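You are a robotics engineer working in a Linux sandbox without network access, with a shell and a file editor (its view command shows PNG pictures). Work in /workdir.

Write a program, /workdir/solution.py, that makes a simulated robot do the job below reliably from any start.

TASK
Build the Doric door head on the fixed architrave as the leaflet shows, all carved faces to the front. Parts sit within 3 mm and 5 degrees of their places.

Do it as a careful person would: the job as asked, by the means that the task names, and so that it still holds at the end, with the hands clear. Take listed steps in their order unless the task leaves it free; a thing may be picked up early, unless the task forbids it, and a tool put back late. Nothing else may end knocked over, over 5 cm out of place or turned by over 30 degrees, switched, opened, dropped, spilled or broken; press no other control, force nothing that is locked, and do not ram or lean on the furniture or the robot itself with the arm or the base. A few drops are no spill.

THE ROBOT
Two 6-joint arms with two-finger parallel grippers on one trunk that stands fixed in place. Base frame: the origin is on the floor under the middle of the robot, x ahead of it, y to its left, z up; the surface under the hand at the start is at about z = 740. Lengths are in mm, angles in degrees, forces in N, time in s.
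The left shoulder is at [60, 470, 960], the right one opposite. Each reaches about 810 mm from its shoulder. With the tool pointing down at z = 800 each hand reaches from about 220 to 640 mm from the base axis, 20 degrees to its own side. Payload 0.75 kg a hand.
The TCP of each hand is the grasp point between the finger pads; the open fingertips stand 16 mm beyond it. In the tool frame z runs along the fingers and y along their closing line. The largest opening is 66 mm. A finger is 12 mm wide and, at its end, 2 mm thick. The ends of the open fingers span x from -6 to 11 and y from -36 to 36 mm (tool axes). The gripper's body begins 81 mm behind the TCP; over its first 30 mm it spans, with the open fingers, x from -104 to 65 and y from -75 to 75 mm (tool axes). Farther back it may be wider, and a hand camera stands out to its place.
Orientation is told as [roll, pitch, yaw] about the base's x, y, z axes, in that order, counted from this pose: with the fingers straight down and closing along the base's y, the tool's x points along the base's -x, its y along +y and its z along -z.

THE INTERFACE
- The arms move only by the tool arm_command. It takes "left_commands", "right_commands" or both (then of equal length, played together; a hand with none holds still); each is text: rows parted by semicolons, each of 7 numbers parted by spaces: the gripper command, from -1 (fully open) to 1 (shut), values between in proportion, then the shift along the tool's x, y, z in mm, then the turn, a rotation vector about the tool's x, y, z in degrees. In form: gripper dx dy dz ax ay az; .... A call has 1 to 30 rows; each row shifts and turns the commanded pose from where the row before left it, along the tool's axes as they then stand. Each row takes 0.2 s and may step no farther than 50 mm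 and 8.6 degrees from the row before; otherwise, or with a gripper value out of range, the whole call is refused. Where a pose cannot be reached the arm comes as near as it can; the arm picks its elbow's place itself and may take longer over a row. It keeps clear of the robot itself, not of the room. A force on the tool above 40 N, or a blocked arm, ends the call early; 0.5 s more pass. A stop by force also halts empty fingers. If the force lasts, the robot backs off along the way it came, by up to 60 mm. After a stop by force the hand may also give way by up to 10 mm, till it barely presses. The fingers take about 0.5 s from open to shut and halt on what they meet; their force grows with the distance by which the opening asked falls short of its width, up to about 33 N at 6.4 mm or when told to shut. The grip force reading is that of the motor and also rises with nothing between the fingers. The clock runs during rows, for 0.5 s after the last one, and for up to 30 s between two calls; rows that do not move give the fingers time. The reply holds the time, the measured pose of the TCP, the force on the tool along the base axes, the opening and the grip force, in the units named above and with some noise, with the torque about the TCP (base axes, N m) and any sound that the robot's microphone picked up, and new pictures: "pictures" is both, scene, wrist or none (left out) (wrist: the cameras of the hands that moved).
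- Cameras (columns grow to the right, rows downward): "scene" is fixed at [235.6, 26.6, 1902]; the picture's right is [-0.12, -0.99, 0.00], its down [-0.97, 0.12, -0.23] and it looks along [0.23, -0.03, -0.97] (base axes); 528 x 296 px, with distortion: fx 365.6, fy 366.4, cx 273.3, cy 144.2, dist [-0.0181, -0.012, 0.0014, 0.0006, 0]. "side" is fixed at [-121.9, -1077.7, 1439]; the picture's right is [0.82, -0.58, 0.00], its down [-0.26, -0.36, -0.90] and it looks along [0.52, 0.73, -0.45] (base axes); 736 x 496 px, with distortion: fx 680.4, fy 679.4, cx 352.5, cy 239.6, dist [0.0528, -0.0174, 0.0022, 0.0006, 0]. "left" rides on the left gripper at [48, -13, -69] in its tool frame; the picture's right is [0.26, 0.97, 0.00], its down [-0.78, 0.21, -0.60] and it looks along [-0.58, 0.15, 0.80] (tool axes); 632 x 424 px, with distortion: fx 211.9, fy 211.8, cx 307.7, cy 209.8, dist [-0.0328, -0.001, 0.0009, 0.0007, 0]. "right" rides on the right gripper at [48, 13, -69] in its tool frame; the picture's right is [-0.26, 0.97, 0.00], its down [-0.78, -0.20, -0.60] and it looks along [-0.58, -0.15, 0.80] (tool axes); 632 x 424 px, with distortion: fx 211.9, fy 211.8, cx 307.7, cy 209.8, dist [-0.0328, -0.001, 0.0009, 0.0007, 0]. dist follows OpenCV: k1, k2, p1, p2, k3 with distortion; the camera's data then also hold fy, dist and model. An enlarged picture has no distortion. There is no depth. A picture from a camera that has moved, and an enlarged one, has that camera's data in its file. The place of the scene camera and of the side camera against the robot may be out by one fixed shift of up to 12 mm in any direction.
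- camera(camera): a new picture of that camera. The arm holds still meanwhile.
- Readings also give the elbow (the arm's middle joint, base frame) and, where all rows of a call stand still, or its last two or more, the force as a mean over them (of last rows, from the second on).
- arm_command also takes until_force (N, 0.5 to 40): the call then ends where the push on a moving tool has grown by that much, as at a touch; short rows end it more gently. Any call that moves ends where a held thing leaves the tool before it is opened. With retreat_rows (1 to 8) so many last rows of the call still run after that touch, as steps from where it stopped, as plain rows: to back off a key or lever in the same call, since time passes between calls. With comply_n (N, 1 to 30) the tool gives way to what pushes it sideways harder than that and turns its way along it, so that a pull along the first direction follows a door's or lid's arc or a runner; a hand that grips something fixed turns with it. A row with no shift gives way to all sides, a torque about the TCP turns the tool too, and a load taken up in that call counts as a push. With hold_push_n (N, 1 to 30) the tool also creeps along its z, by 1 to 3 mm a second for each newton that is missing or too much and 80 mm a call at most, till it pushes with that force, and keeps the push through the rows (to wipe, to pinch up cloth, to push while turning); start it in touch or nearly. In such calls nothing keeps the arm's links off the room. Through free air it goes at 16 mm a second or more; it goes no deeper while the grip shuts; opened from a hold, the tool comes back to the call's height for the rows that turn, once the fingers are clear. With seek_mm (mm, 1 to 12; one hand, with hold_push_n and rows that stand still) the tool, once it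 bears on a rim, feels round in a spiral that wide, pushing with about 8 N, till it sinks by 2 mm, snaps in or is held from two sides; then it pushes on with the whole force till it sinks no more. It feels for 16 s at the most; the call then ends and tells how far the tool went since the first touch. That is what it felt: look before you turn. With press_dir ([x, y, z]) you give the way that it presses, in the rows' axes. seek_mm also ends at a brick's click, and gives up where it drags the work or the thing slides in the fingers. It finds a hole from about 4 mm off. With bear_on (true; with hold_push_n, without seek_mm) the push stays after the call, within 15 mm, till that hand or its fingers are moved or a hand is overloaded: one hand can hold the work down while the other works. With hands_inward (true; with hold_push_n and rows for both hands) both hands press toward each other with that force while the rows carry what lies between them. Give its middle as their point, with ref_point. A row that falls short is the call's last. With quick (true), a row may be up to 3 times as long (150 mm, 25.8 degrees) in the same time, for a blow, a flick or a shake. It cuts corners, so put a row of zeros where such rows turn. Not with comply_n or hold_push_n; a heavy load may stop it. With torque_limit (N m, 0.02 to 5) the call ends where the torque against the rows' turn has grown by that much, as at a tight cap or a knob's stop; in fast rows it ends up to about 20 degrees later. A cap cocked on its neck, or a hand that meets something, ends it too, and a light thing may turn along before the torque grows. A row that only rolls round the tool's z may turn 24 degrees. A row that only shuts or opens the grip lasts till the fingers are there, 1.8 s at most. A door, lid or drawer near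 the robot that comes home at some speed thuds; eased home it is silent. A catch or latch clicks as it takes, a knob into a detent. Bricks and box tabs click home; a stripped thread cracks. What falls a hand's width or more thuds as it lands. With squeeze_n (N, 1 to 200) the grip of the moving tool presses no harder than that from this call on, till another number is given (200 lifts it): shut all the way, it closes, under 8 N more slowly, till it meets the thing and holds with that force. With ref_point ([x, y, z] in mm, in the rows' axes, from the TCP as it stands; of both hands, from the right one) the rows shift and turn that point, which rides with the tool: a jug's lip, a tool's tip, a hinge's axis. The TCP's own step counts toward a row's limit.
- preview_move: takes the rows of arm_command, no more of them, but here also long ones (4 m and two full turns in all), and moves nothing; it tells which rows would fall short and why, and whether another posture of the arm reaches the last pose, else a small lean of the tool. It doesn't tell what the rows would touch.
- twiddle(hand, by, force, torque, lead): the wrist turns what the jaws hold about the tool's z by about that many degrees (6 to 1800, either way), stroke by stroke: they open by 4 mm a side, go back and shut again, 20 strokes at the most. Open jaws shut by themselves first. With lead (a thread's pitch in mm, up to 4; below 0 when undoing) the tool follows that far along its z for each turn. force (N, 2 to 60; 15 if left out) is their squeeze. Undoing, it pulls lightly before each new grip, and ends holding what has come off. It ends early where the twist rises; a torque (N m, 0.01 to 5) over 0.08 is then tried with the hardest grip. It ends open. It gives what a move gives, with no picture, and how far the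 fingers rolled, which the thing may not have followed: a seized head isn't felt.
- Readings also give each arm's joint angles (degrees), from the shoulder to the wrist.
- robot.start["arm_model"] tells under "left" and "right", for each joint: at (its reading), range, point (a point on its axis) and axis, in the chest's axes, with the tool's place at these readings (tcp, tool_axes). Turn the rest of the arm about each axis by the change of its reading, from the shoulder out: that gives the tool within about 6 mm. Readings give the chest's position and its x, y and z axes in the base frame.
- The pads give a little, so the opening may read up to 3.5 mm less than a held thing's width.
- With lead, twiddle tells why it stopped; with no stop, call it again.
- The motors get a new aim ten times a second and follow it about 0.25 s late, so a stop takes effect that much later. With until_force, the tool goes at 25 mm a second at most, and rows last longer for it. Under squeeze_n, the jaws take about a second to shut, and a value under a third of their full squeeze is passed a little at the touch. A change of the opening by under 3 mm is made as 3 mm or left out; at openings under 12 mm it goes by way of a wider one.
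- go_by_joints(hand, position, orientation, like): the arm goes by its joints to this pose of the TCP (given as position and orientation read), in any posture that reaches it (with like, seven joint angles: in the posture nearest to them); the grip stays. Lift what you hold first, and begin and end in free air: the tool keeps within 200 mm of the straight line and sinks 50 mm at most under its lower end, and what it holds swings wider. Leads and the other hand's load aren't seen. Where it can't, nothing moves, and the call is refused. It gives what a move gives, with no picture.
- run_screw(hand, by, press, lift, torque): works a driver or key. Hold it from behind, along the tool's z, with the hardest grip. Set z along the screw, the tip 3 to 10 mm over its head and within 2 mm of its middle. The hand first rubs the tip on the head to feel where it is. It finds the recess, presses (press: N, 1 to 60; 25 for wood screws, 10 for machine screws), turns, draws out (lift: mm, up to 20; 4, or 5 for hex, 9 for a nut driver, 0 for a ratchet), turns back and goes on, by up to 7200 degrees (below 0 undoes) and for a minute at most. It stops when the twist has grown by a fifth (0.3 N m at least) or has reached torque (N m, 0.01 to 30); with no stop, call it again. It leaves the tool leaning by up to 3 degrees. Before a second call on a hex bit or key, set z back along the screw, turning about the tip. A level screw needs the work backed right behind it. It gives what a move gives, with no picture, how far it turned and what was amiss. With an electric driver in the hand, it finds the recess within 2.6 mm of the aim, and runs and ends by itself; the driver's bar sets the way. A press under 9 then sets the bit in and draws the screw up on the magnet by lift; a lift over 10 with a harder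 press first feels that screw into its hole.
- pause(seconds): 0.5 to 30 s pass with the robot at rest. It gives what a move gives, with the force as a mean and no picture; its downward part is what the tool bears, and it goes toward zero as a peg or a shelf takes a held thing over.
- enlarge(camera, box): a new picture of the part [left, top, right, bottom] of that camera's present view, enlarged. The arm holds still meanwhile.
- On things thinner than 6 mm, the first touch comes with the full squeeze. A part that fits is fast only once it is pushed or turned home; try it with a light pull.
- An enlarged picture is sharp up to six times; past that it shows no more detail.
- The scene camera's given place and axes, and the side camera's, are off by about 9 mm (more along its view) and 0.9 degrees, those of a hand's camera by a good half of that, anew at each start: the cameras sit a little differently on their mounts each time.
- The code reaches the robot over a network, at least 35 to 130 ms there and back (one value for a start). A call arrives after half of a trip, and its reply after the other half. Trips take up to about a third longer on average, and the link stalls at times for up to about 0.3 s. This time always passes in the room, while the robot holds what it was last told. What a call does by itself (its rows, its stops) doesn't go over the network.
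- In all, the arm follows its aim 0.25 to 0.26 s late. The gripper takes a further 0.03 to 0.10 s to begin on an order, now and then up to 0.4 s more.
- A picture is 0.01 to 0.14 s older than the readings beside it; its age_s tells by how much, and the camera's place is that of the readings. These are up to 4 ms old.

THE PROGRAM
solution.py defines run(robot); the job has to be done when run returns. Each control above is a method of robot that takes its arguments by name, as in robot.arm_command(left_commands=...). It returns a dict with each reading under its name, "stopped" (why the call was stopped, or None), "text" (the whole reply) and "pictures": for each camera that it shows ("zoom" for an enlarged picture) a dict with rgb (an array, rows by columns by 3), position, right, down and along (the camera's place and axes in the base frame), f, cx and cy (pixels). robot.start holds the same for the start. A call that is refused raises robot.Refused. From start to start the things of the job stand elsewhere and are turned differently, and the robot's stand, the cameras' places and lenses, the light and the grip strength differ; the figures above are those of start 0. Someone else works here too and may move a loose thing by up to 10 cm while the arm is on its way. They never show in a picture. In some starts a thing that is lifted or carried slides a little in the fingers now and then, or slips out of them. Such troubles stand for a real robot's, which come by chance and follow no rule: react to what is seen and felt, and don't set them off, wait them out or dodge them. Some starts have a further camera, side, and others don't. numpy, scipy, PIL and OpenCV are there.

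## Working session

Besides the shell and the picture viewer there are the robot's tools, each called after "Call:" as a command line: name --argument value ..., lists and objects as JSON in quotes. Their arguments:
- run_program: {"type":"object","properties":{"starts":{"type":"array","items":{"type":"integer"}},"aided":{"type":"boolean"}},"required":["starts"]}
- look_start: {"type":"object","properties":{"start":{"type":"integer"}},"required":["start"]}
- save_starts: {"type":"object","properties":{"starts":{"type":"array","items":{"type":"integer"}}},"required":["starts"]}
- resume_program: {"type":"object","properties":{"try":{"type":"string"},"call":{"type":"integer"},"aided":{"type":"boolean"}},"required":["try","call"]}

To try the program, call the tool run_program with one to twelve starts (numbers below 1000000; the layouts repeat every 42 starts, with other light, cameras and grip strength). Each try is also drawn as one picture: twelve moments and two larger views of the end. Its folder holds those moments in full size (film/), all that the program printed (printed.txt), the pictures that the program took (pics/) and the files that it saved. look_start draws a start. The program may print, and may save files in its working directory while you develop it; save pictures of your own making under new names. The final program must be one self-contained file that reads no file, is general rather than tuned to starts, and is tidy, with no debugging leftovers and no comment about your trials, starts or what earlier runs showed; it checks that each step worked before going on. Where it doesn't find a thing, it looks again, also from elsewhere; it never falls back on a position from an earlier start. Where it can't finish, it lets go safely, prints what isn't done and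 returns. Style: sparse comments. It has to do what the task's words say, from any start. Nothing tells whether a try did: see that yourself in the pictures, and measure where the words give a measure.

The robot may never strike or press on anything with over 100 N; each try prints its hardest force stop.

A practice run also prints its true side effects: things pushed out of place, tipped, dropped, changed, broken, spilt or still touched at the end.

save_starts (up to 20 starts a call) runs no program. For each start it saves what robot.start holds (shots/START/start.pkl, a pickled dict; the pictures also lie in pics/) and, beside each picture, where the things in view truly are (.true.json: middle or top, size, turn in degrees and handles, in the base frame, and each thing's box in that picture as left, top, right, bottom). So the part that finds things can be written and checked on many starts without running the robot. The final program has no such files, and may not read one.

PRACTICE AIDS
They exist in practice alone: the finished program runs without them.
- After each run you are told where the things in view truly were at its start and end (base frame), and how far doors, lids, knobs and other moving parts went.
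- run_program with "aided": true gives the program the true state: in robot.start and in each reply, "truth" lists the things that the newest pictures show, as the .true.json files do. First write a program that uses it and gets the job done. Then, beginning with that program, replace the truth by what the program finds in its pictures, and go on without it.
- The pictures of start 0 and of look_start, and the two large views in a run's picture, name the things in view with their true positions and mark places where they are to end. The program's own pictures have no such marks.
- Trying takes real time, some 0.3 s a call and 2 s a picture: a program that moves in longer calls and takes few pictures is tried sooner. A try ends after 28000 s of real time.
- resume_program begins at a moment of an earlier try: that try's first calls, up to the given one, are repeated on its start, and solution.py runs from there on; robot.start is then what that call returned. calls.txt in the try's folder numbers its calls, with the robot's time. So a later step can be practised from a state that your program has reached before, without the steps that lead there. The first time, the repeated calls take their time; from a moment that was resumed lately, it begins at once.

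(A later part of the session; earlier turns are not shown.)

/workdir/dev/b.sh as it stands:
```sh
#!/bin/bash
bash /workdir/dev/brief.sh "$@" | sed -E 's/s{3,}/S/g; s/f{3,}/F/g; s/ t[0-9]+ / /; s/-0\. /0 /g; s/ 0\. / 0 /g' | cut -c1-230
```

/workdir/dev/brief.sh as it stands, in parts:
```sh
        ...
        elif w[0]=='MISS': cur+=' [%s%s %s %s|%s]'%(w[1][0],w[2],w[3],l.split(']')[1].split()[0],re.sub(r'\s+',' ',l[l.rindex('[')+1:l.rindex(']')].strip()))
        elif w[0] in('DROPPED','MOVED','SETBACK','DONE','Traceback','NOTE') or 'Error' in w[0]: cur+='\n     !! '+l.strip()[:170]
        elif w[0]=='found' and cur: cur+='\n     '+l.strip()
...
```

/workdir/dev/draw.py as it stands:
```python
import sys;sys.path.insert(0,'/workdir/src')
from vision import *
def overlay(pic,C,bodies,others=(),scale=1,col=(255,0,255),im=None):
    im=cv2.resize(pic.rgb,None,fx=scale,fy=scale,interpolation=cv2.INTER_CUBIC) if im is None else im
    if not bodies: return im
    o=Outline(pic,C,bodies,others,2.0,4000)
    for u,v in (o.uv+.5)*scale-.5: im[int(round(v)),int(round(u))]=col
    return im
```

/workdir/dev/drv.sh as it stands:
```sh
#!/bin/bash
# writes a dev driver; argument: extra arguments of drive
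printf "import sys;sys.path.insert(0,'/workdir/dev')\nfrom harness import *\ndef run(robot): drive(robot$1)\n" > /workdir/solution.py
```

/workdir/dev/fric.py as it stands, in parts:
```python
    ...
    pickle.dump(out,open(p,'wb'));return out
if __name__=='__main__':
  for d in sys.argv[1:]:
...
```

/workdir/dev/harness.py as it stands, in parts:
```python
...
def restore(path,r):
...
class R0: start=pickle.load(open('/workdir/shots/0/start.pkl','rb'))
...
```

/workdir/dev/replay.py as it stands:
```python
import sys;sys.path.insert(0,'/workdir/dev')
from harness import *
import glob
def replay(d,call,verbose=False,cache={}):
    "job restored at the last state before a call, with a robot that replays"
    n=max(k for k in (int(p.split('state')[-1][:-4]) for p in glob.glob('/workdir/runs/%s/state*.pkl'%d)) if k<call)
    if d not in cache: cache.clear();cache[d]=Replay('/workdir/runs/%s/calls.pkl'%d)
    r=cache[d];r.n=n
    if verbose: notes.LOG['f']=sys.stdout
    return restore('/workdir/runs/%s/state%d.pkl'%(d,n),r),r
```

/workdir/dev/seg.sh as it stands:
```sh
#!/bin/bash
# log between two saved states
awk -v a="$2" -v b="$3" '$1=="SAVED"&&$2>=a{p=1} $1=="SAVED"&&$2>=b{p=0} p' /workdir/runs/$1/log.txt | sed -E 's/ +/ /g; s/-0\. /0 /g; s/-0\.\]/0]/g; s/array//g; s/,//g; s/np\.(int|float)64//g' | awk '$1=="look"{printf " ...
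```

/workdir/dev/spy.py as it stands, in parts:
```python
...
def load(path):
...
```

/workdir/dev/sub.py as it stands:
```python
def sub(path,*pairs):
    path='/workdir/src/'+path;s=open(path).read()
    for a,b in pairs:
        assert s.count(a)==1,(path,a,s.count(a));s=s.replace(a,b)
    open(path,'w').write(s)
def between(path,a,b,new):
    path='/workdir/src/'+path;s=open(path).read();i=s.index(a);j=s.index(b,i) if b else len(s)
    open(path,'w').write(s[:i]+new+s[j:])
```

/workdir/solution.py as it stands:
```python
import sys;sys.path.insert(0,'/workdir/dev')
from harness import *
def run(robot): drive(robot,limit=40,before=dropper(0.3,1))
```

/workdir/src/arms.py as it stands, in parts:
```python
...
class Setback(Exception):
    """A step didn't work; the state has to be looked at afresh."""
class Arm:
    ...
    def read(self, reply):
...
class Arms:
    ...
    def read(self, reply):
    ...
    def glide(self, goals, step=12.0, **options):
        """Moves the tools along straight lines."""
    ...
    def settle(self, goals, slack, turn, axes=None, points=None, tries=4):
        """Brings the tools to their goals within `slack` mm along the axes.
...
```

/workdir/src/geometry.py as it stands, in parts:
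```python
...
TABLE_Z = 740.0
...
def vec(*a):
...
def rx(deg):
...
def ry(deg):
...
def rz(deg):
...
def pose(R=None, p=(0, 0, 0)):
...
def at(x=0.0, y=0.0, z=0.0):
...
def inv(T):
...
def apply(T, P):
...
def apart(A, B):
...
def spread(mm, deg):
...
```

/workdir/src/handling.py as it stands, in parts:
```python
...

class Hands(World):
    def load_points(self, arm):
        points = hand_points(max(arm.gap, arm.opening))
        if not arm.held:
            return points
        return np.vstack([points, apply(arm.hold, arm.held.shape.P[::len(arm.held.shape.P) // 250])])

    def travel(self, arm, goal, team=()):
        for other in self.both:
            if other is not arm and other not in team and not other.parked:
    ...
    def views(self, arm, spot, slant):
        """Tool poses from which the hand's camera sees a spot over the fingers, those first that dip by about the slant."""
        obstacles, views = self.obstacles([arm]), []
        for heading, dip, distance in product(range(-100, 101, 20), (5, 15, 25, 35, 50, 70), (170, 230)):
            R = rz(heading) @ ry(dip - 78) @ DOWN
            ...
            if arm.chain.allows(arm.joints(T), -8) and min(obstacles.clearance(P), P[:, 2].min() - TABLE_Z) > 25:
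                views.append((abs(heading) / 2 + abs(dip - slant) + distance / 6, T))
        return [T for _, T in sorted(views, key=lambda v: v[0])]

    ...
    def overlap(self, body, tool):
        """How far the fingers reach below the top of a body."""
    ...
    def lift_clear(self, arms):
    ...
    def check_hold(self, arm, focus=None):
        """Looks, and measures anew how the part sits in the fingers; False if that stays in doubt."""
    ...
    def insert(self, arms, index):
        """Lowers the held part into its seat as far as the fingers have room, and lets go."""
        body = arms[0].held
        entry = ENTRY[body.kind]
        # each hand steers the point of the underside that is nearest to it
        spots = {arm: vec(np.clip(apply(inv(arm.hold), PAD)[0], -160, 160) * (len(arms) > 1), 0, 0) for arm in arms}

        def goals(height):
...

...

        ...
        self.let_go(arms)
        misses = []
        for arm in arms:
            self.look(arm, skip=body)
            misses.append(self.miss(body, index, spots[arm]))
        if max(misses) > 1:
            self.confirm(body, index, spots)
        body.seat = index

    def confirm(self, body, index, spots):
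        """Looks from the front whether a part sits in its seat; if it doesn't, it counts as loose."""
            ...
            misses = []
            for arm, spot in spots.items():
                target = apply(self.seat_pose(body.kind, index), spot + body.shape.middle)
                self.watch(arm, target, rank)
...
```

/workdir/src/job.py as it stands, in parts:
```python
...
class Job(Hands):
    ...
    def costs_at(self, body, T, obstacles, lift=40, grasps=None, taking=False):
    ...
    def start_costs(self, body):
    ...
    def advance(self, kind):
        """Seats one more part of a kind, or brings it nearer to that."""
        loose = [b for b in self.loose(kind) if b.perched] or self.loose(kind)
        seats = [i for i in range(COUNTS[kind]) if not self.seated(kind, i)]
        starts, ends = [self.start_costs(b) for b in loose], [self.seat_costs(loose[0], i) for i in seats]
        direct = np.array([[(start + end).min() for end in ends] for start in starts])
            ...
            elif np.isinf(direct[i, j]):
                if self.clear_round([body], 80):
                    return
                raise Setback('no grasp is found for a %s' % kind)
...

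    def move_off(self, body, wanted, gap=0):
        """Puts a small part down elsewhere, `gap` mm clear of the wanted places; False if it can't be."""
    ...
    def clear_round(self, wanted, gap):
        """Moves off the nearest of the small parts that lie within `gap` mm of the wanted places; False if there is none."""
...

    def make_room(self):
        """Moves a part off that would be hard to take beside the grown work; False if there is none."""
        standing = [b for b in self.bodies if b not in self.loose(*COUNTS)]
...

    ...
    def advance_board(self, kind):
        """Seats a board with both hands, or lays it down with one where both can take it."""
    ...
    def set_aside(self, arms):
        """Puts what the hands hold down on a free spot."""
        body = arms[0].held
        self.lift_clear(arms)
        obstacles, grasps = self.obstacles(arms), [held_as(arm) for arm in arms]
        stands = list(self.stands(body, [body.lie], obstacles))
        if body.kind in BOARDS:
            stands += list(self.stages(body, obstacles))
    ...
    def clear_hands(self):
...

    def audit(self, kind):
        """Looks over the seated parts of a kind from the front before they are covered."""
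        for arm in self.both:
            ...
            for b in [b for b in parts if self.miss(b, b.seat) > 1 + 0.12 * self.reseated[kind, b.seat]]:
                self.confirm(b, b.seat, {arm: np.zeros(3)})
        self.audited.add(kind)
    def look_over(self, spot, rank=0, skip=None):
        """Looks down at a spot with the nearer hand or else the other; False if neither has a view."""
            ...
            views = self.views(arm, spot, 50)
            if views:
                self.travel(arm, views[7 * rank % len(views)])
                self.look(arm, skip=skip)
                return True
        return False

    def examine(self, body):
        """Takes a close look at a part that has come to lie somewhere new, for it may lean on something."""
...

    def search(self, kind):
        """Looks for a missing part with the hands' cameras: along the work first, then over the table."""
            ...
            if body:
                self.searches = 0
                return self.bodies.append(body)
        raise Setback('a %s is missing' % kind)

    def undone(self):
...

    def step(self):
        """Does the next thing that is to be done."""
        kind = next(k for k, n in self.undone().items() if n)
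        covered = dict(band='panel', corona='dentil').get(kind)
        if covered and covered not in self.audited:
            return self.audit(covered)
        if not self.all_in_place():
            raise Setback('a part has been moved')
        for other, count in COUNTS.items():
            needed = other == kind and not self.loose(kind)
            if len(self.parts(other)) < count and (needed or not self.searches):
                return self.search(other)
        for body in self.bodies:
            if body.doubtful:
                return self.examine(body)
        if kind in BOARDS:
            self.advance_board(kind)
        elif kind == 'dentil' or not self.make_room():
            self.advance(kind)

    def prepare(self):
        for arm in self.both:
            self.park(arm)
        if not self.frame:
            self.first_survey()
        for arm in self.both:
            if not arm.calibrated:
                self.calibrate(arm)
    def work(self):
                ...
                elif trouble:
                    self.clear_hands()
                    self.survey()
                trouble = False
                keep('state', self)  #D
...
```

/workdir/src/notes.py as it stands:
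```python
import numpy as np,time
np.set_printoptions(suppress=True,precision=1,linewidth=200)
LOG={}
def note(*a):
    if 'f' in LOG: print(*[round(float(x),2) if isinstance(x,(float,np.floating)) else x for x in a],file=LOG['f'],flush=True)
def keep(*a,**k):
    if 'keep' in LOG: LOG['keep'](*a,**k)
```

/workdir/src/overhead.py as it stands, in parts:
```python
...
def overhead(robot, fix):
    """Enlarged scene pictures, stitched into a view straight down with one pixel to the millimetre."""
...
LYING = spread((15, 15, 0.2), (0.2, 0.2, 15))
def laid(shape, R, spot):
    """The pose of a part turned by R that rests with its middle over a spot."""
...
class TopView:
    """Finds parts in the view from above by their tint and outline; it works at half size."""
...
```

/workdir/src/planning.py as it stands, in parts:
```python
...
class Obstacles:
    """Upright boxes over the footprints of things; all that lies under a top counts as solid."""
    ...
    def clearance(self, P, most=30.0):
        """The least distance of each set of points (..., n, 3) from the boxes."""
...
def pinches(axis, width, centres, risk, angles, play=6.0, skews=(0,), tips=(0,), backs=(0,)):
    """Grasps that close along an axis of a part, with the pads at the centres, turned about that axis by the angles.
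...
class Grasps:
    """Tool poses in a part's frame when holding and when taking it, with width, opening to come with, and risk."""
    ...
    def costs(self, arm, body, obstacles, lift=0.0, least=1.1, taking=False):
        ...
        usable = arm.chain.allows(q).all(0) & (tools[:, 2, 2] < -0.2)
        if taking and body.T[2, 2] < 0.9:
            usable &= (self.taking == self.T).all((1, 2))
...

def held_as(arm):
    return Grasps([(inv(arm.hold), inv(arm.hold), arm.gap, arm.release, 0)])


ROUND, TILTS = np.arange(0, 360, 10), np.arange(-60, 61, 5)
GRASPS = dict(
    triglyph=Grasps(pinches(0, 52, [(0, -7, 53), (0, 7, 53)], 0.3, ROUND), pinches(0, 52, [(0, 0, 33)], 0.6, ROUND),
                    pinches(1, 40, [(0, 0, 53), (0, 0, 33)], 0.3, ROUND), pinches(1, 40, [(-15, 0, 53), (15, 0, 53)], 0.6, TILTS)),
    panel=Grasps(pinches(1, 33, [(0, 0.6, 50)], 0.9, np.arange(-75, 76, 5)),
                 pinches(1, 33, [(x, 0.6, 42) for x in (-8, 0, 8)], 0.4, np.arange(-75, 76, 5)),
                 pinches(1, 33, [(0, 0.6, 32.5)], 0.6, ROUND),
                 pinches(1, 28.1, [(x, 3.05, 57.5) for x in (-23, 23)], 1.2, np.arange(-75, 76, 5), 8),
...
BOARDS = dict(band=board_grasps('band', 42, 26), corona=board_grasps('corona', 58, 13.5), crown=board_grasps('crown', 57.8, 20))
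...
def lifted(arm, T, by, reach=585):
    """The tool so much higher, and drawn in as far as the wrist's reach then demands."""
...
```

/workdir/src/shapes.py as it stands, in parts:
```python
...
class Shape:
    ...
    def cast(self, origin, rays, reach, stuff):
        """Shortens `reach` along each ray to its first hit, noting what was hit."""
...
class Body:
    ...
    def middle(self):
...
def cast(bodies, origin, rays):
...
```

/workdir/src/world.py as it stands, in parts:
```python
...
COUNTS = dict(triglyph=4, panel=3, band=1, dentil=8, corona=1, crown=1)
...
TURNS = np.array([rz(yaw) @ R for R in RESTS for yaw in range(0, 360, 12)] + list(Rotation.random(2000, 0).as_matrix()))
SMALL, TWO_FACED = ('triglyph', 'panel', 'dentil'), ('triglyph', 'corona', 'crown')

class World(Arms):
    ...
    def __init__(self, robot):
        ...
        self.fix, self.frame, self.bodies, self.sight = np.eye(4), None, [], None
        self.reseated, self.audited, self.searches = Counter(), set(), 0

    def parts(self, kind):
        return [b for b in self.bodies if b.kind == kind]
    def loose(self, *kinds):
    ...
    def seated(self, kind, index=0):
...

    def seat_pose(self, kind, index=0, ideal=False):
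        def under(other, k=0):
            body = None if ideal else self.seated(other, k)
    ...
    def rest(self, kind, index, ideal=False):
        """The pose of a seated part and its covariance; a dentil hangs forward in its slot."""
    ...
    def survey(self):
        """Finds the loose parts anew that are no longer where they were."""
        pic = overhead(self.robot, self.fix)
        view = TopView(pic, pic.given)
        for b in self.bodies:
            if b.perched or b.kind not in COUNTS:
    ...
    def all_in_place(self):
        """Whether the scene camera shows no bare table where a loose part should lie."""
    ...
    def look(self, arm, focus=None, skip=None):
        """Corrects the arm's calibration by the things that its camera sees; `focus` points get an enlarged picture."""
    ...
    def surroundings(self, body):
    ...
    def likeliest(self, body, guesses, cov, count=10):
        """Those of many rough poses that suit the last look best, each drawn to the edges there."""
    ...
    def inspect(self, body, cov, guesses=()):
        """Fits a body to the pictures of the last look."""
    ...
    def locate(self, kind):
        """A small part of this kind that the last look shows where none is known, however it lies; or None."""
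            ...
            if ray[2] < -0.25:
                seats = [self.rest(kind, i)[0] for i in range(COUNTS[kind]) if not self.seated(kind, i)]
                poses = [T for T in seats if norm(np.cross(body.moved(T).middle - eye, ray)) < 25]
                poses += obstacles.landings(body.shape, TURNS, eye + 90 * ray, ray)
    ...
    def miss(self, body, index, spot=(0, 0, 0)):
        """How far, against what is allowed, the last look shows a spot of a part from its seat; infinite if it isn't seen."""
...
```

View /workdir/v/a.png

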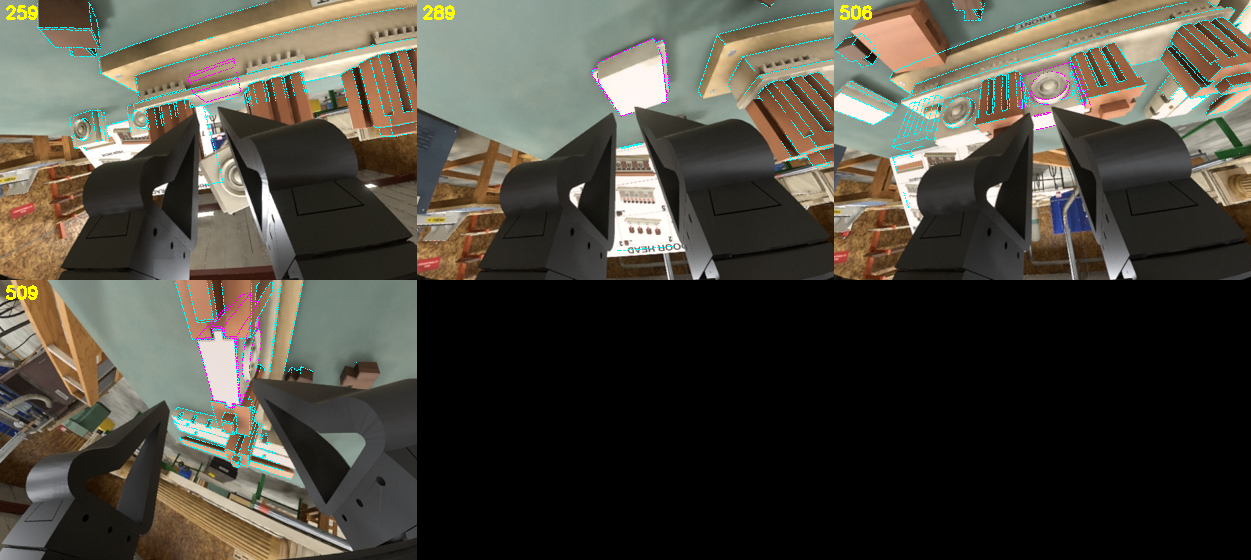

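```bash
cd /workdir; cat > dev/seatedtop.py <<'E'
import sys;sys.path.insert(0,'/workdir/dev')
from replay import *
import re
def top(d,n):
    J,r=replay(d,n)
    i=max(k for k in range(n) if r.L[k][0]=='camera' and r.L[k][1]['camera']=='scene');r.n=i-1
    return J,overhead(r,J.fix)
if __name__=='__main__':
  for d,ns in eval(sys.argv[1]).items():
    for n in ns:
        J,pic=top(d,n);S=[b for b in J.bodies if b.seat is not None];rest=[b for b in J.bodies if b.seat is None]
        out=[]
        for b in S:
            f=Fit([pic],pic.given,None,[b],{b:(b.T,spread(1,0.3))},[o for o in J.bodies if o is not b],(2,1.2,0.8),200)
            out.append('%s%d %.2f/%d'%(b.kind[0],b.seat,f.score,sum(f.count.values())))
        print(d,n,' '.join(out))
E
python dev/seatedtop.py "{'026_start12':[256,406,442,503,886],'026_start1':[383,768,1005],'026_start7':[300,538],'025_start14':[504,910],'025_start9':[719]}"
```

```text
026_start12 256 t2 0.45/194 t1 0.55/199 t3 0.44/216 t0 0.52/243
026_start12 406 t2 0.50/194 t1 0.53/199 t3 0.45/217 t0 0.52/243
026_start12 442 t2 0.49/194 t1 0.54/199 t3 0.06/195 t0 0.52/243
026_start12 503 t2 0.45/192 t1 0.51/198 p2 0.57/87 t3 0.05/197 t0 0.51/243
026_start12 886 t2 0.49/196 t1 0.54/200 p2 0.28/95 t3 0.07/198 t0 0.50/243
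026_start1 383 t2 0.46/177 t0 0.51/229 p1 0.61/93 p2 0.63/95 t3 0.49/178 t1 0.50/177
026_start1 768 b0 0.72/311 t2 0.48/74 t0 0.49/93 p1 0.56/12 p2 0.48/15 d6 0.49/46 d7 0.45/51 t3 0.47/58 t1 0.48/85 p0 0.57/17 d4 0.53/45
026_start1 1005 b0 0.73/290 t2 0.47/74 t0 0.52/82 p1 0.65/4 p2 0.46/14 d6 0.51/47 d7 0.44/50 t3 0.44/51 t1 0.45/72 d3 0.48/45 p0 0.67/9 d4 0.52/45 d1 0.52/47
026_start7 300 t2 0.54/105 t1 0.53/103 t0 0.51/107 t3 0.49/120 p2 0.69/78
026_start7 538 t2 0.52/105 t1 0.51/103 t0 0.51/101 t3 0.49/120 p2 0.69/78 p0 0.70/81
025_start14 504 t1 0.49/191 t0 0.58/177 t3 0.57/187 t2 0.52/186 p1 0.62/96 p2 0.62/75
025_start14 910 b0 0.73/253 t1 0.56/43 t0 0.56/50 t3 0.65/32 t2 0.52/37 p1 0.54/8 p0 0.53/12 p2 0.68/5 d0 0.42/47 d6 0.54/52 d1 0.53/44 d5 0.56/51 d3 0.60/54 d7 0.54/49 d2 0.53/52 d4 0.53/51
025_start9 719 b0 0.76/251 t1 0.66/41 t0 0.65/40 t3 0.50/64 t2 0.55/55 p1 0.49/9 p2 0.48/19 p0 0.39/3 d0 0.57/45 d7 0.50/46 d5 0.48/44 d1 0.44/44 d6 0.52/44 d4 0.55/43 d2 0.45/45 d3 0.48/45
```

```bash
cd /workdir; python - <<'E'
import sys;sys.path.insert(0,'/workdir/dev')
from sub import *
sub('planning.py',
("""def held_as(arm):
    return Grasps([(inv(arm.hold), inv(arm.hold), arm.gap, arm.release, 0)])
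""","""def held_as(arm):
    return Grasps([(inv(arm.hold), inv(arm.hold), arm.gap, arm.release, 0)])


def shoves(body, heading):
    \"\"\"Poses of the shut fingers behind a part that is to be pushed along the y axis turned by the heading.\"\"\"
    frame = inv(body.T) @ pose(rz(heading), body.middle)
    _, rear, foot = apply(inv(frame), body.shape.corners).min(0)
    rows = pinches(1, 0, [(0, rear - gap, foot + 14) for gap in (9, 20)], 0, TILTS[::3], 0, tips=(-20, 0, 20, 40))
    return Grasps([(frame @ T, frame @ T, 0, 0, 0) for _, T, *_ in rows])
"""),
("        if taking and body.T[2, 2] < 0.9:","        if taking and (body.T[2, 2] < 0.9 or body.perched):"))
sub('world.py',
("SMALL, TWO_FACED =","COVERS = dict(triglyph='band', panel='band', band='corona', dentil='corona', corona='crown')\nSMALL, TWO_FACED ="),
("""        \"\"\"Finds the loose parts anew that are no longer where they were.\"\"\"
        pic = overhead(self.robot, self.fix)
        view = TopView(pic, pic.given)
""","""        \"\"\"Finds the parts anew that are no longer where they were.\"\"\"
        pic = overhead(self.robot, self.fix)
        view = TopView(pic, pic.given)
        for b in [b for b in self.bodies if b.seat is not None and not self.seated(COVERS.get(b.kind))]:
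            fit = Fit([pic], pic.given, None, [b], {b: (b.T, spread(1, 0.3))}, self.surroundings(b), (2, 1.2, 0.8), 200)
            note('  stays', b.kind, b.seat, fit.score, fit.count[b])  #D
            b.doubtful = fit.count[b] > 25 and fit.score < 0.33
            if b.doubtful and fit.score < 0.15:
                self.bodies.remove(b)
"""),
("""                seats = [self.rest(kind, i)[0] for i in range(COUNTS[kind]) if not self.seated(kind, i)]
""","""                seats = [self.rest(kind, i)[0] for i in self.free_seats(kind)]
"""),
("""    def seat_pose(self, kind, index=0, ideal=False):
""","""    def free_seats(self, kind):
        return [i for i in range(COUNTS[kind]) if not self.seated(kind, i)]

    def seat_pose(self, kind, index=0, ideal=False):
"""))
sub('handling.py',
("""                views.append((abs(heading) / 2 + abs(dip - slant) + distance / 6, T))
""","""                hidden = cast(self.bodies, apply(T, arm.lens[:3, 3]), (rz(heading) @ ry(dip)).T[:1])[0][0] < distance - 45
                views.append((abs(heading) / 2 + abs(dip - slant) + distance / 6 + 200 * hidden, T))
"""),
("""        misses = []
        for arm in arms:
            self.look(arm, skip=body)
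            misses.append(self.miss(body, index, spots[arm]))
        if max(misses) > 1:
            self.confirm(body, index, spots)
""","""        misses = []
        for arm in arms:
            self.look(arm, skip=body)
            misses.append(self.miss(body, index, spots[arm]))
        if max(misses) > 1:
            self.confirm(body, index, arms)
"""),
("""        # each hand steers the point of the underside that is nearest to it
        spots = {arm: vec(np.clip(apply(inv(arm.hold), PAD)[0], -160, 160) * (len(arms) > 1), 0, 0) for arm in arms}
""","""        spots = own_spots(arms)
"""),
("""    def confirm(self, body, index, spots):""","""    def confirm(self, body, index, arms):"""),
("""            for arm, spot in spots.items():
                target""","""            for arm, spot in own_spots(arms).items():
                target"""),
("""class Hands(World):
""","""def own_spots(arms):
    \"\"\"The point of a part's underside that each hand steers and checks.\"\"\"
    return {arm: vec(-160 * arm.side * (len(arms) > 1), 0, 0) for arm in arms}


class Hands(World):
"""))
sub('job.py',
("        seats = [i for i in range(COUNTS[kind]) if not self.seated(kind, i)]\n","        seats = self.free_seats(kind)\n"),
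("                if self.clear_round([body], 80):\n","                if self.clear_round([body], 80) or self.shove(body):\n"),
("self.confirm(b, b.seat, {arm: np.zeros(3)})","self.confirm(b, b.seat, [arm])"),
("""    def make_room(self):
""","""    def shove(self, body):
        \"\"\"Pushes a part that can't be grasped to a freer place; False if it can't be.\"\"\"
        obstacles, P, plans = self.obstacles(self.both, body), apply(body.T, body.shape.P[::9]), []
        for heading in range(0, 360, 20):
            way, poses = rz(heading)[:, 1], shoves(body, heading)
            costs = self.costs_at(body, body.T, obstacles, 40, poses)
            for by in range(20, 180, 20):
                T, room = at(*way * by) @ body.T, obstacles.clearance(P + way * by, 60)
                costs = np.maximum(costs, self.costs_at(body, T, obstacles, 40, poses))
                if np.isinf(costs.min()) or room < min(obstacles.clearance(P) - 2, 3):
                    break
                if by % 40 == 0:
                    then = min(self.costs_at(body, T, obstacles, taking=True).min(), 15) - room / 15
                    side, g = np.unravel_index(costs.argmin(), costs.shape)
                    cost = costs.min() + then + by / 50 + abs(T[0, 3] - 400) / 50
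                    plans.append((cost, self.both[side], body.T @ poses.T[g], way * (by + 10)))
        if not plans:
            return False
        cost, arm, start, shift = min(plans, key=lambda p: p[0])
        note('SHOVE', body.kind, body.middle, cost, arm.name, start[:3, 3], start[:3, 2], shift)  #D
        arm.opening = 0
        self.travel(arm, lifted(arm, start, self.overlap(body, start) + 25))
        self.look(arm, skip=body)
        self.glide({arm: start}, 8)
        if self.settle({arm: start}, (3, 3, 2), 2) < 3:
            self.glide({arm: at(*shift) @ start}, 6, learn=0)
        self.take_stock()
        return True

    def make_room(self):
"""),
("""            if views:
                self.travel(arm, views[7 * rank % len(views)])
""","""            if views:
                arm.opening = arm.OPEN
                self.travel(arm, views[7 * rank % len(views)])
"""),
("""                self.searches = 0
                return self.bodies.append(body)
""","""                self.searches = 0
                return self.adopt(body)
"""),
("""                    self.clear_hands()
                    self.survey()
""","""                    self.take_stock()
"""),
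("""    def audit(self, kind):
""","""    def take_stock(self):
        self.clear_hands()
        self.survey()

    def audit(self, kind):
"""))
between('job.py','    def examine(self, body):','    def search(self, kind):','''    def check_seat(self, body, index):
        nearer = self.both[int(body.middle[1] < self.frame.T[1, 3])]
        self.confirm(body, index, self.both if body.kind in BOARDS else [nearer])

    def adopt(self, body):
        """Takes note of a stray part, which may have fallen into a seat."""
        self.bodies.append(body)
        for index in self.free_seats(body.kind):
            mm, deg = apart(body.T, self.seat_pose(body.kind, index))
            if mm < 6 and deg < 10:
                self.check_seat(body, index)

    def examine(self, body):
        """Takes a close look at a part that has come to lie somewhere new, for it may lean or lie on something."""
        body.doubtful, flat = False, body.T
        if body.seat is not None:
            return self.check_seat(body, body.seat)
        line = np.linspace(body.middle, apply(self.fix, self.robot.start['pictures']['scene']['position']), 100)[:25]
        near = Obstacles([b for b in self.bodies if b is not body]).clearance(line[:, None]) < 20
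        spot = line[np.flatnonzero(near).max(initial=0)]
        for rank in range(3):
            body.T = flat
            if not self.look_over(spot, rank, body):
                return
            fit = self.inspect(body, LYING)
            if fit.score > 0.4 and fit.support > 10:
                return
            if body.kind in BOARDS:
                leans = [laid(body.shape, flat[:3, :3] @ ry(a) @ rx(b), np.r_[body.middle[:2], TABLE_Z])
                         for a, b in product(range(-24, 25, 2), range(-40, 41, 10))]
                return self.inspect(body, spread(4, 3), self.likeliest(body, leans, spread(6, 5)))
            self.bodies.remove(body)
            found = self.locate(body.kind)
            if found:
                return self.adopt(found)
            self.bodies.append(body)
            if fit.score > 0.3 and fit.support > 10:
                return
        self.bodies.remove(body)

''')
between('job.py','    def step(self):','    def prepare(self):','''    def step(self):
        """Does the next thing that is to be done."""
        kind = next((k for k, n in self.undone().items() if n), None)
        for body in self.bodies:
            if body.doubtful:
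                return self.examine(body)
        for body in self.parts('panel'):
            if body.seat is not None and {body.seat, body.seat + 1} & set(self.free_seats('triglyph')):
                body.seat = None
        covered = dict(band='panel', corona='dentil').get(kind)
        if covered and covered not in self.audited:
            return self.audit(covered)
        if not self.all_in_place():
            raise Setback('a part has been moved')
        for other, count in COUNTS.items():
            needed = other == kind and not self.loose(kind)
            if len(self.parts(other)) < count and (needed or not self.searches):
                return self.search(other)
        for body in self.loose(*SMALL):
            if body.perched and body.kind != kind and (self.move_off(body, []) or self.shove(body)):
                return
        if kind in BOARDS:
            self.advance_board(kind)
        elif kind == 'dentil' or not self.make_room():
            self.advance(kind)

''')
E
sed -n '/def work/,$p' src/job.py; cat src/geometry.py | sed -n 1,85p
```

```text
    def work(self):
        """Goes on until all is seated, or until many steps in a row have seated nothing."""
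        fewest, idle, trouble = sum(COUNTS.values()), 0, False
        while fewest and idle < self.PATIENCE:
            try:
                if not all(arm.calibrated for arm in self.both):
                    self.prepare()
                elif trouble:
                    self.take_stock()
                trouble = False
                keep('state', self)  #D
                self.step()
            except (Setback, ValueError, self.robot.Refused) as setback:
                keep('setback', setback)  #D
                print('Setback:', setback)
                trouble = True
            left = sum(self.undone().values())
            fewest, idle = min(left, fewest), idle + 1 if left >= fewest else 0

    def finish(self):
        """Takes the hands clear and tells what is left to do."""
        for _ in range(3):
            try:
                self.clear_hands()
                break
            except (Setback, ValueError, self.robot.Refused) as setback:
                print('Setback:', setback)
        left = ', '.join('%d x %s' % (n, kind) for kind, n in self.undone().items() if n)
        print('Not seated: ' + left if left else 'The door head is built.')


def run(robot):
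    job = Job(robot)
    job.work()
    job.finish()
from collections import Counter
from itertools import product

import cv2
import numpy as np
from scipy.spatial import ConvexHull, cKDTree

RAD = np.pi / 180
DOWN = np.diag([-1.0, 1.0, -1.0])
UP = np.array([0.0, 0.0, 1.0])
TABLE_Z = 740.0


# ---------------------------------------------------------------- poses (4 x 4, mm and degrees)

def vec(*a):
    return np.array(a, float)


def norm(v, axis=-1):
    return np.linalg.norm(v, axis=axis)


def unit(v):
    return v / norm(v)[..., None]


def rot(v):
    return cv2.Rodrigues(np.asarray(v, float) * RAD)[0]


def rotvec(R):
    v = vec(R[2, 1] - R[1, 2], R[0, 2] - R[2, 0], R[1, 0] - R[0, 1]) / 2
    sin, cos = norm(v), (np.trace(R) - 1) / 2
    if cos < -0.999:
        return cv2.Rodrigues(np.ascontiguousarray(R))[0].ravel() / RAD
    return v * np.arctan2(sin, cos) / RAD / max(sin, 1e-12)


def rx(deg):
    return rot((deg, 0, 0))


def ry(deg):
    return rot((0, deg, 0))


def rz(deg):
    return rot((0, 0, deg))


def pose(R=None, p=(0, 0, 0)):
    T = np.eye(4)
    if R is not None:
        T[:3, :3] = R
    T[:3, 3] = p
    return T


def at(x=0.0, y=0.0, z=0.0):
    return pose(None, (x, y, z))


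def inv(T):
    return pose(T[:3, :3].T, -T[:3, :3].T @ T[:3, 3])


def apply(T, P):
    if T.ndim > 2:
        return P @ T[:, :3, :3].transpose(0, 2, 1) + T[:, None, :3, 3]
    return P @ T[:3, :3].T + T[:3, 3]


def raised(T, by):
    return at(z=by) @ T


def apart(A, B):
    return norm(A[:3, 3] - B[:3, 3]), norm(rotvec(A[:3, :3].T @ B[:3, :3]))


def blend(A, B, s):
    return pose(A[:3, :3] @ rot(s * rotvec(A[:3, :3].T @ B[:3, :3])), (1 - s) * A[:3, 3] + s * B[:3, 3])
```

```bash
cd /workdir; python - <<'E'
import sys;sys.path.insert(0,'/workdir/dev')
from sub import *
sub('world.py',("        self.reseated, self.audited, self.searches = Counter(), set(), 0\n","        self.reseated, self.audited, self.searches = Counter(), set(), 0\n        self.eye = vec(*robot.start['pictures']['scene']['position'])\n"))
sub('job.py',("apply(self.fix, self.robot.start['pictures']['scene']['position'])","self.eye"),
("next((k for k, n in self.undone().items() if n), None)","next(k for k, n in self.undone().items() if n)"),
("""        body = arms[0].held
        self.lift_clear(arms)
        obstacles, grasps""","""        body = arms[0].held
        self.lift_clear(arms)
        for arm in arms:
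            self.check_hold(arm)
        obstacles, grasps"""))
E
ls runs/026_start1 runs/026_start7 | grep state | sed 's/state//;s/.pkl//' | sort -n | tr '\n' ' '
cat > dev/shovetest.py <<'E'
import sys;sys.path.insert(0,'/workdir/dev')
from replay import *
notes.LOG['f']=sys.stdout
class Done(Exception): pass
def stop(*a,**k): raise Done
for d,n in eval(sys.argv[1]):
    J=restore('/workdir/runs/%s/state%d.pkl'%(d,n),R0);J.travel=stop
    for b in J.loose(*SMALL):
        if np.isinf(J.start_costs(b).min()):
            t=time.time()
            try: print(b.kind,b.middle,J.shove(b))
            except Done: print(time.time()-t)
E
python dev/shovetest.py "[('026_start1',1005),('026_start7',555)]"
```

```text
47 50 66 69 76 98 101 104 106 121 137 148 164 171 186 190 219 224 227 236 263 264 294 297 300 303 307 311 327 329 353 360 363 381 383 386 404 406 407 423 438 441 444 453 456 459 462 462 465 486 502 517 518 525 538 543 555 572 588 589 606 615 623 640 647 657 674 676 679 691 706 708 725 735 738 742 759 768 776 793 810 813 827 841 844 844 861 875 878 878 894 895 896 923 940 960 988 1005 1019 1033 1047 1061 1075 1089 1103 1117 1131 1145 1159 1173 1187 1201 1215 1229 1243 1257 1271 1285 1299 1313 1314 SHOVE dentil [464.7 134.7 751.5] 1.85 left [484.2 102.4 759.6] [ 0.6  0.1 -0.8] [-83.6  99.6   0. ]
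0.9462950229644775
dentil [481.9 162.  754.1] False
SHOVE panel [ 490.8 -253.3  766.1] 15.28 right [ 554.4 -268.6  762.2] [ 0.   0.3 -1. ] [-88.6  15.6   0. ]
1.3926897048950195
```

```bash
cd /workdir; bash dev/drv.sh ",'026_start1/state1005.pkl',limit=3"; cat solution.py
```

```text
import sys;sys.path.insert(0,'/workdir/dev')
from harness import *
def run(robot): drive(robot,'026_start1/state1005.pkl',limit=3)
```

Call:
resume_program --try "026_start1" --call 1005

```text
start 1: the program crashed; ended at 1555 s after 0 calls; force stops 0; side effects: none; picture: runs/027_start1/film.png
truly, at the start (base frame, mm): grooved triglyph middle [406.0, -343.0, 779.0], turned -90.0 degrees; grooved triglyph middle [424.0, -435.0, 779.0], turned -100.0 degrees; grooved triglyph middle [499.0, -303.0, 779.0], turned -105.0 degrees; grooved triglyph middle [558.0, -408.0, 779.0], turned -108.0 degrees; rosette panel middle [677.0, -221.0, 773.0], turned -110.0 degrees; rosette panel middle [640.0, -450.0, 773.0], turned -103.0 degrees; rosette panel middle [687.0, -329.0, 773.0], turned -70.0 degrees; slotted dentil band middle [703.0, 250.0, 762.0], turned 1.0 degrees; dovetailed dentil middle [385.0, 85.0, 751.0], turned -56.0 degrees; dovetailed dentil middle [379.0, 13.0, 751.0], turned -97.0 degrees; dovetailed dentil middle [452.0, 131.0, 751.0], turned -78.0 degrees; dovetailed dentil middle [505.0, 100.0, 751.0], turned -76.0 degrees; dovetailed dentil middle [475.0, 17.0, 751.0], turned -96.0 degrees; dovetailed dentil middle [393.0, -91.0, 751.0], turned -50.0 degrees; dovetailed dentil middle [475.0, -165.0, 751.0], turned -116.0 degrees; dovetailed dentil middle [579.0, -271.0, 751.0], turned -56.0 degrees
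truly, at the end (base frame, mm): grooved triglyph middle [570.0, -77.0, 837.0], turned -90.0 degrees; grooved triglyph middle [570.0, 151.0, 837.0], turned -90.0 degrees; grooved triglyph middle [570.0, 37.0, 837.0], turned -90.0 degrees; grooved triglyph middle [570.0, -191.0, 837.0], turned -90.0 degrees; rosette panel middle [571.0, -21.0, 831.0], turned -90.0 degrees; rosette panel middle [571.0, 94.0, 831.0], turned -90.0 degrees; rosette panel middle [571.0, -135.0, 831.0], turned -90.0 degrees; slotted dentil band middle [569.0, -19.0, 886.0], turned -90.0 degrees; dovetailed dentil middle [544.0, -44.0, 888.0], turned -90.0 degrees; dovetailed dentil middle [544.0, -194.0, 888.0], turned -90.0 degrees; dovetailed dentil middle [494.0, 163.0, 754.0], turned -44.0 degrees; dovetailed dentil middle [476.0, 136.0, 751.0], turned 73.0 degrees; dovetailed dentil middle [543.0, 106.0, 888.0], turned -90.0 degrees; dovetailed dentil middle [544.0, -144.0, 888.0], turned -90.0 degrees; dovetailed dentil middle [171.0, -105.0, 751.0], turned -88.0 degrees; dovetailed dentil middle [544.0, 6.0, 888.0], turned 90.0 degrees
Traceback (most recent call last):
  File "solution.py", line 3, in run
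    def run(robot): drive(robot,'026_start1/state1005.pkl',limit=3)
                    ~~~~~^^^^^^^^^^^^^^^^^^^^^^^^^^^^^^^^^^^^^^^^^^
  File "/workdir/dev/harness.py", line 36, in drive
    J=restore('/workdir/runs/'+state,r) if state else Job(r)
      ~~~~~~~^^^^^^^^^^^^^^^^^^^^^^^^^^
  File "/workdir/dev/harness.py", line 30, in restore
    for k,v in Job(r if 'arm_model' in r.start else R0).__dict__.items(): J.__dict__.setdefault(k,v)
               ~~~^^^^^^^^^^^^^^^^^^^^^^^^^^^^^^^^^^^^^
  File "/workdir/src/world.py", line 22, in __init__
    super().__init__(robot)
    ~~~~~~~~~~~~~~~~^^^^^^^
  File "/workdir/src/arms.py", line 116, in __init__
    self.both = [Arm(name, robot.start) for name in ('left', 'right')]
                 ~~~^^^^^^^^^^^^^^^^^^^
  File "/workdir/src/arms.py", line 29, in __init__
    self.lens = inv(self.chain.tool(self.q)) @ camera_pose(start['pictures'][name])
                                                           ~~~~~~~~~~~~~~~~~^^^^^^
KeyError: 'left'
```

```bash
cd /workdir; python - <<'E'
s=open('dev/harness.py').read()
s=s.replace("    for k,v in Job(r if 'arm_model' in r.start else R0).__dict__.items(): J.__dict__.setdefault(k,v)\n",
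"""    if 'eye' not in J.__dict__:
        first=pickle.load(open(os.path.dirname(path)+'/calls.pkl','rb'))[2]
        if 'scene' in first['pictures']: J.eye=vec(*first['pictures']['scene']['position'])
    for k,v in Job(R0).__dict__.items(): J.__dict__.setdefault(k,v)
""")
open('dev/harness.py','w').write(s)
E
```

```text
(no output)
```

Call:
resume_program --try "026_start1" --call 1005

```text
start 1: the program ran to its end; ended at 2092 s after 243 calls; force stops 0; side effects: none; picture: runs/028_start1/film.png
truly, at the start (base frame, mm): grooved triglyph middle [406.0, -343.0, 779.0], turned -90.0 degrees; grooved triglyph middle [424.0, -435.0, 779.0], turned -100.0 degrees; grooved triglyph middle [499.0, -303.0, 779.0], turned -105.0 degrees; grooved triglyph middle [558.0, -408.0, 779.0], turned -108.0 degrees; rosette panel middle [677.0, -221.0, 773.0], turned -110.0 degrees; rosette panel middle [640.0, -450.0, 773.0], turned -103.0 degrees; rosette panel middle [687.0, -329.0, 773.0], turned -70.0 degrees; slotted dentil band middle [703.0, 250.0, 762.0], turned 1.0 degrees; dovetailed dentil middle [385.0, 85.0, 751.0], turned -56.0 degrees; dovetailed dentil middle [379.0, 13.0, 751.0], turned -97.0 degrees; dovetailed dentil middle [452.0, 131.0, 751.0], turned -78.0 degrees; dovetailed dentil middle [505.0, 100.0, 751.0], turned -76.0 degrees; dovetailed dentil middle [475.0, 17.0, 751.0], turned -96.0 degrees; dovetailed dentil middle [393.0, -91.0, 751.0], turned -50.0 degrees; dovetailed dentil middle [475.0, -165.0, 751.0], turned -116.0 degrees; dovetailed dentil middle [579.0, -271.0, 751.0], turned -56.0 degrees
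truly, at the end (base frame, mm): grooved triglyph middle [570.0, -77.0, 837.0], turned -90.0 degrees; grooved triglyph middle [570.0, 151.0, 837.0], turned -90.0 degrees; grooved triglyph middle [570.0, 37.0, 837.0], turned -90.0 degrees; grooved triglyph middle [570.0, -191.0, 837.0], turned -90.0 degrees; rosette panel middle [571.0, -21.0, 831.0], turned -90.0 degrees; rosette panel middle [571.0, 94.0, 831.0], turned -90.0 degrees; rosette panel middle [571.0, -135.0, 831.0], turned -90.0 degrees; slotted dentil band middle [569.0, -20.0, 886.0], turned -90.0 degrees; dovetailed dentil middle [544.0, -45.0, 888.0], turned -90.0 degrees; dovetailed dentil middle [544.0, -195.0, 888.0], turned -90.0 degrees; dovetailed dentil middle [544.0, -95.0, 888.0], turned -90.0 degrees; dovetailed dentil middle [544.0, 155.0, 888.0], turned -90.0 degrees; dovetailed dentil middle [544.0, 105.0, 888.0], turned -90.0 degrees; dovetailed dentil middle [544.0, -145.0, 888.0], turned -90.0 degrees; dovetailed dentil middle [171.0, -105.0, 751.0], turned -88.0 degrees; dovetailed dentil middle [544.0, 5.0, 888.0], turned 90.0 degrees
Setback: a dentil is missing
Setback: a dentil is missing
```

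```bash
cd /workdir; sed -i "s/'DROPPED','MOVED'/'SHOVE','DROPPED','MOVED'/" dev/brief.sh; bash dev/b.sh 028_start1 | cut -c1-170; grep -h "locate\|found" runs/028_start1/log.txt | cut -c1-150; bash dev/seg.sh 026_start1 894 988 | grep -v "settle\|feel" | cut -c1-150 | tail -32;  bash dev/drv.sh ",'026_start7/state555.pkl',limit=3,until=lambda J:not J.undone()['panel']"
```

```text
== 028_start1
1005 t0
     !! SHOVE dentil [464.7 134.7 751.5] 1.85 left [484.2 102.4 759.6] [ 0.6  0.1 -0.8] [-83.6  99.6   0 ]
     found dentil 0.38 [396.  233.9 751.5] [ 0  0  25.9]
1026 t1589
1028 dentil l33/28 INS0/0 SFrd [d0 0.38 0.4|0.5 -0.4 -0.8 -0.6 0.2 0.1]
1061 dentil l290/27 PUT
1078 dentil r326/27 PUT
1096 dentil r35/28 INS5/0 SFd [d5 0.37 0.42|0.1 -0.3 -0.7 -0.4 0.4 0.]
1124 t1754
     !! SETBACK 1154 a dentil is missing
1170 t1867
     !! SETBACK 1203 a dentil is missing
1219 t1990
     !! SETBACK 1248 a dentil is missing
     !! DONE stopped
1248 t2092
  found dentil 0.38 [396.  233.9 751.5] [ 0.  -0.  25.9]
SAVED 940 t 1447.5 real 1229.89 cpu 176.51
PLAN dentil 3 inf 16.14 4.91 inf True
PICK dentil [ 326.1 -101. 751.4] [('l' (111) (28.0) ([ 0.  -11.6 8.4]) ([0  -0.6 -0.8]))]
L1.17/0.8 #945  refit dentil 0.62 52 [ 0.1 -0.5 0. 0 0. 0.1]
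 gaps [26.9]
L0.84/0.0 #951  refit dentil 0.6 49 [ 0.5 -0.3 0.7 -0.2 0. 0.5]
PUT dentil [325. -88.5 749.8] [ 0. -127.3 127.3]
L1.05/0.63 #954  refit dentil 0.6 50 [0 -0.2 0.3 -0.1 -0.2 0. ]
L0.75/0.62 #960  refit dentil 0.69 74 [ 0.3 -1.2 -0.2 0. 0. -0.2]
SAVED 960 t 1492.5 real 1253.13 cpu 187.58
PLAN dentil 3 3.79 15.6 1.35 2.44 False
PICK dentil [ 325.4 -102.7 753.7] [('r' (51) (28.0) ([ 0. -13. 15.]) ([ 0.  0.4 -0.9]))]
L0.98/0.69 #965  refit dentil 0.66 43 [-0.4 0.7 -0.1 0 0 0.7]
 gaps [26.9]
L0.82/0.59 #969  refit dentil 0.59 51 [-0.3 0.1 -0.5 -0.2 -0.1 -0.4]
L1.18/0.47 #972  refit dentil 0.37 52 [ 0.7 -0.2 -0.2 0 0.1 0. ]
 refit dentil 0.39 181 [-0.7 0 0.3 0.3 -1.2 0 ]
 refit dentil 0.41 52 [ 1.8 -0.4 -0.7 0.1 1.9 0 ]
 refit dentil 0.39 181 [-1.7 0.1 0.6 0.1 -1.6 0. ]
INSERT dentil 3 0
L0.38/0.48 #975  refit dentil 0.55 53 [ 0.6 -0.1 0.1 0. -0.5 0. ]
 refit dentil 0.56 192 [-0.6 0. 0.2 0. -0.7 -0.3]
L0.36/0.51 #981  refit dentil 0.45 53 [ 0. -0.1 0. 0 -0.5 0. ]
 refit dentil 0.52 194 [-0.3 0.1 0.1 -0.1 0.2 -0.2]
 in [([-0.5 0.4 3.2 -0.1 0.1 0.7])]
 down [([-0.6 0.  -0.1 0.3 0.2 -0.3])]
L0.36/0.53 #984  refit dentil 0.43 53 [ 0.8 0 0.1 -0.3 -0.7 0. ]
 refit dentil 0.52 194 [-0.8 0.2 -0.1 0.3 0.5 -0.1]
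 in [([-0.6 0.2 22.4 0.3 0.5 -0.2])]
L0.44/0.44 #988  refit dentil 0.43 131 [ 0.4 0.3 0.1 0 -0.2 0 ]
 refit dentil 0.44 131 [ 0.6 0.3 0 -0.1 -0.3 0.1]
 MISS dentil 3 0.43 30.74 [ 0.4 0.3 0.1 0 -0.2 0 ] 0.44 31.65 [ 0.6 0.3 0. -0.1 -0.3 0.1]
```

Call:
resume_program --try "026_start7" --call 555

```text
start 7: the program ran to its end; ended at 998 s after 53 calls; force stops 0; side effects: none; picture: runs/029_start7/film.png
truly, at the start (base frame, mm): grooved triglyph middle [366.0, -300.0, 779.0], turned -114.0 degrees; grooved triglyph middle [407.0, -430.0, 779.0], turned -125.0 degrees; grooved triglyph middle [520.0, -333.0, 779.0], turned -76.0 degrees; grooved triglyph middle [572.0, -466.0, 779.0], turned -99.0 degrees; rosette panel middle [613.0, -293.0, 773.0], turned -83.0 degrees; rosette panel middle [643.0, -474.0, 773.0], turned -63.0 degrees; rosette panel middle [694.0, -272.0, 773.0], turned -85.0 degrees; slotted dentil band middle [697.0, 251.0, 762.0], turned -4.0 degrees; dovetailed dentil middle [332.0, 66.0, 751.0], turned -105.0 degrees; dovetailed dentil middle [477.0, 182.0, 751.0], turned -89.0 degrees; dovetailed dentil middle [464.0, 114.0, 751.0], turned -66.0 degrees; dovetailed dentil middle [406.0, 9.0, 751.0], turned -90.0 degrees; dovetailed dentil middle [478.0, -58.0, 751.0], turned -65.0 degrees; dovetailed dentil middle [510.0, 12.0, 751.0], turned -63.0 degrees; dovetailed dentil middle [454.0, -136.0, 751.0], turned -97.0 degrees; dovetailed dentil middle [357.0, -165.0, 751.0], turned -120.0 degrees
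truly, at the end (base frame, mm): grooved triglyph middle [570.0, 151.0, 837.0], turned -90.0 degrees; grooved triglyph middle [570.0, -77.0, 837.0], turned -90.0 degrees; grooved triglyph middle [570.0, 37.0, 837.0], turned -90.0 degrees; grooved triglyph middle [570.0, -191.0, 837.0], turned -90.0 degrees; rosette panel middle [570.0, -20.0, 831.0], turned -90.0 degrees; rosette panel middle [570.0, -134.0, 831.0], turned -90.0 degrees; rosette panel middle [570.0, 95.0, 831.0], turned -90.0 degrees; slotted dentil band middle [697.0, 251.0, 762.0], turned -4.0 degrees; dovetailed dentil middle [332.0, 66.0, 751.0], turned -105.0 degrees; dovetailed dentil middle [477.0, 182.0, 751.0], turned -89.0 degrees; dovetailed dentil middle [464.0, 114.0, 751.0], turned -66.0 degrees; dovetailed dentil middle [406.0, 9.0, 751.0], turned -90.0 degrees; dovetailed dentil middle [479.0, -57.0, 751.0], turned -69.0 degrees; dovetailed dentil middle [513.0, 3.0, 751.0], turned -60.0 degrees; dovetailed dentil middle [374.0, -79.0, 751.0], turned -180.0 degrees; dovetailed dentil middle [357.0, -165.0, 751.0], turned -120.0 degrees
```

```bash
cd /workdir; python - <<'E'
import sys;sys.path.insert(0,'/workdir/dev')
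from harness import *
L=load('/workdir/runs/026_start1/calls.pkl')
z=[i for i,(k,a,r) in enumerate(L) if k=='enlarge' and a['camera']!='scene']
print([i for i in z if 590<i<990])
pick=[min(z,key=lambda i:abs(i-n)) for n in (696,705,975,984)]
print(pick)
ims=[L[i][2]['pictures']['zoom']['rgb'] for i in pick]
ims=[np.clip(255*(cv2.resize(im,(632,424))/255.)**0.6,0,255).astype('u1') for im in ims]
cv2.imwrite('v/a.png',np.vstack([np.hstack(ims[:2]),np.hstack(ims[2:])])[...,::-1])
E
```

```text
[599, 602, 608, 611, 625, 629, 640, 643, 690, 694, 699, 702, 904, 909, 916, 919, 972, 975, 981, 984]
[694, 702, 975, 984]
```

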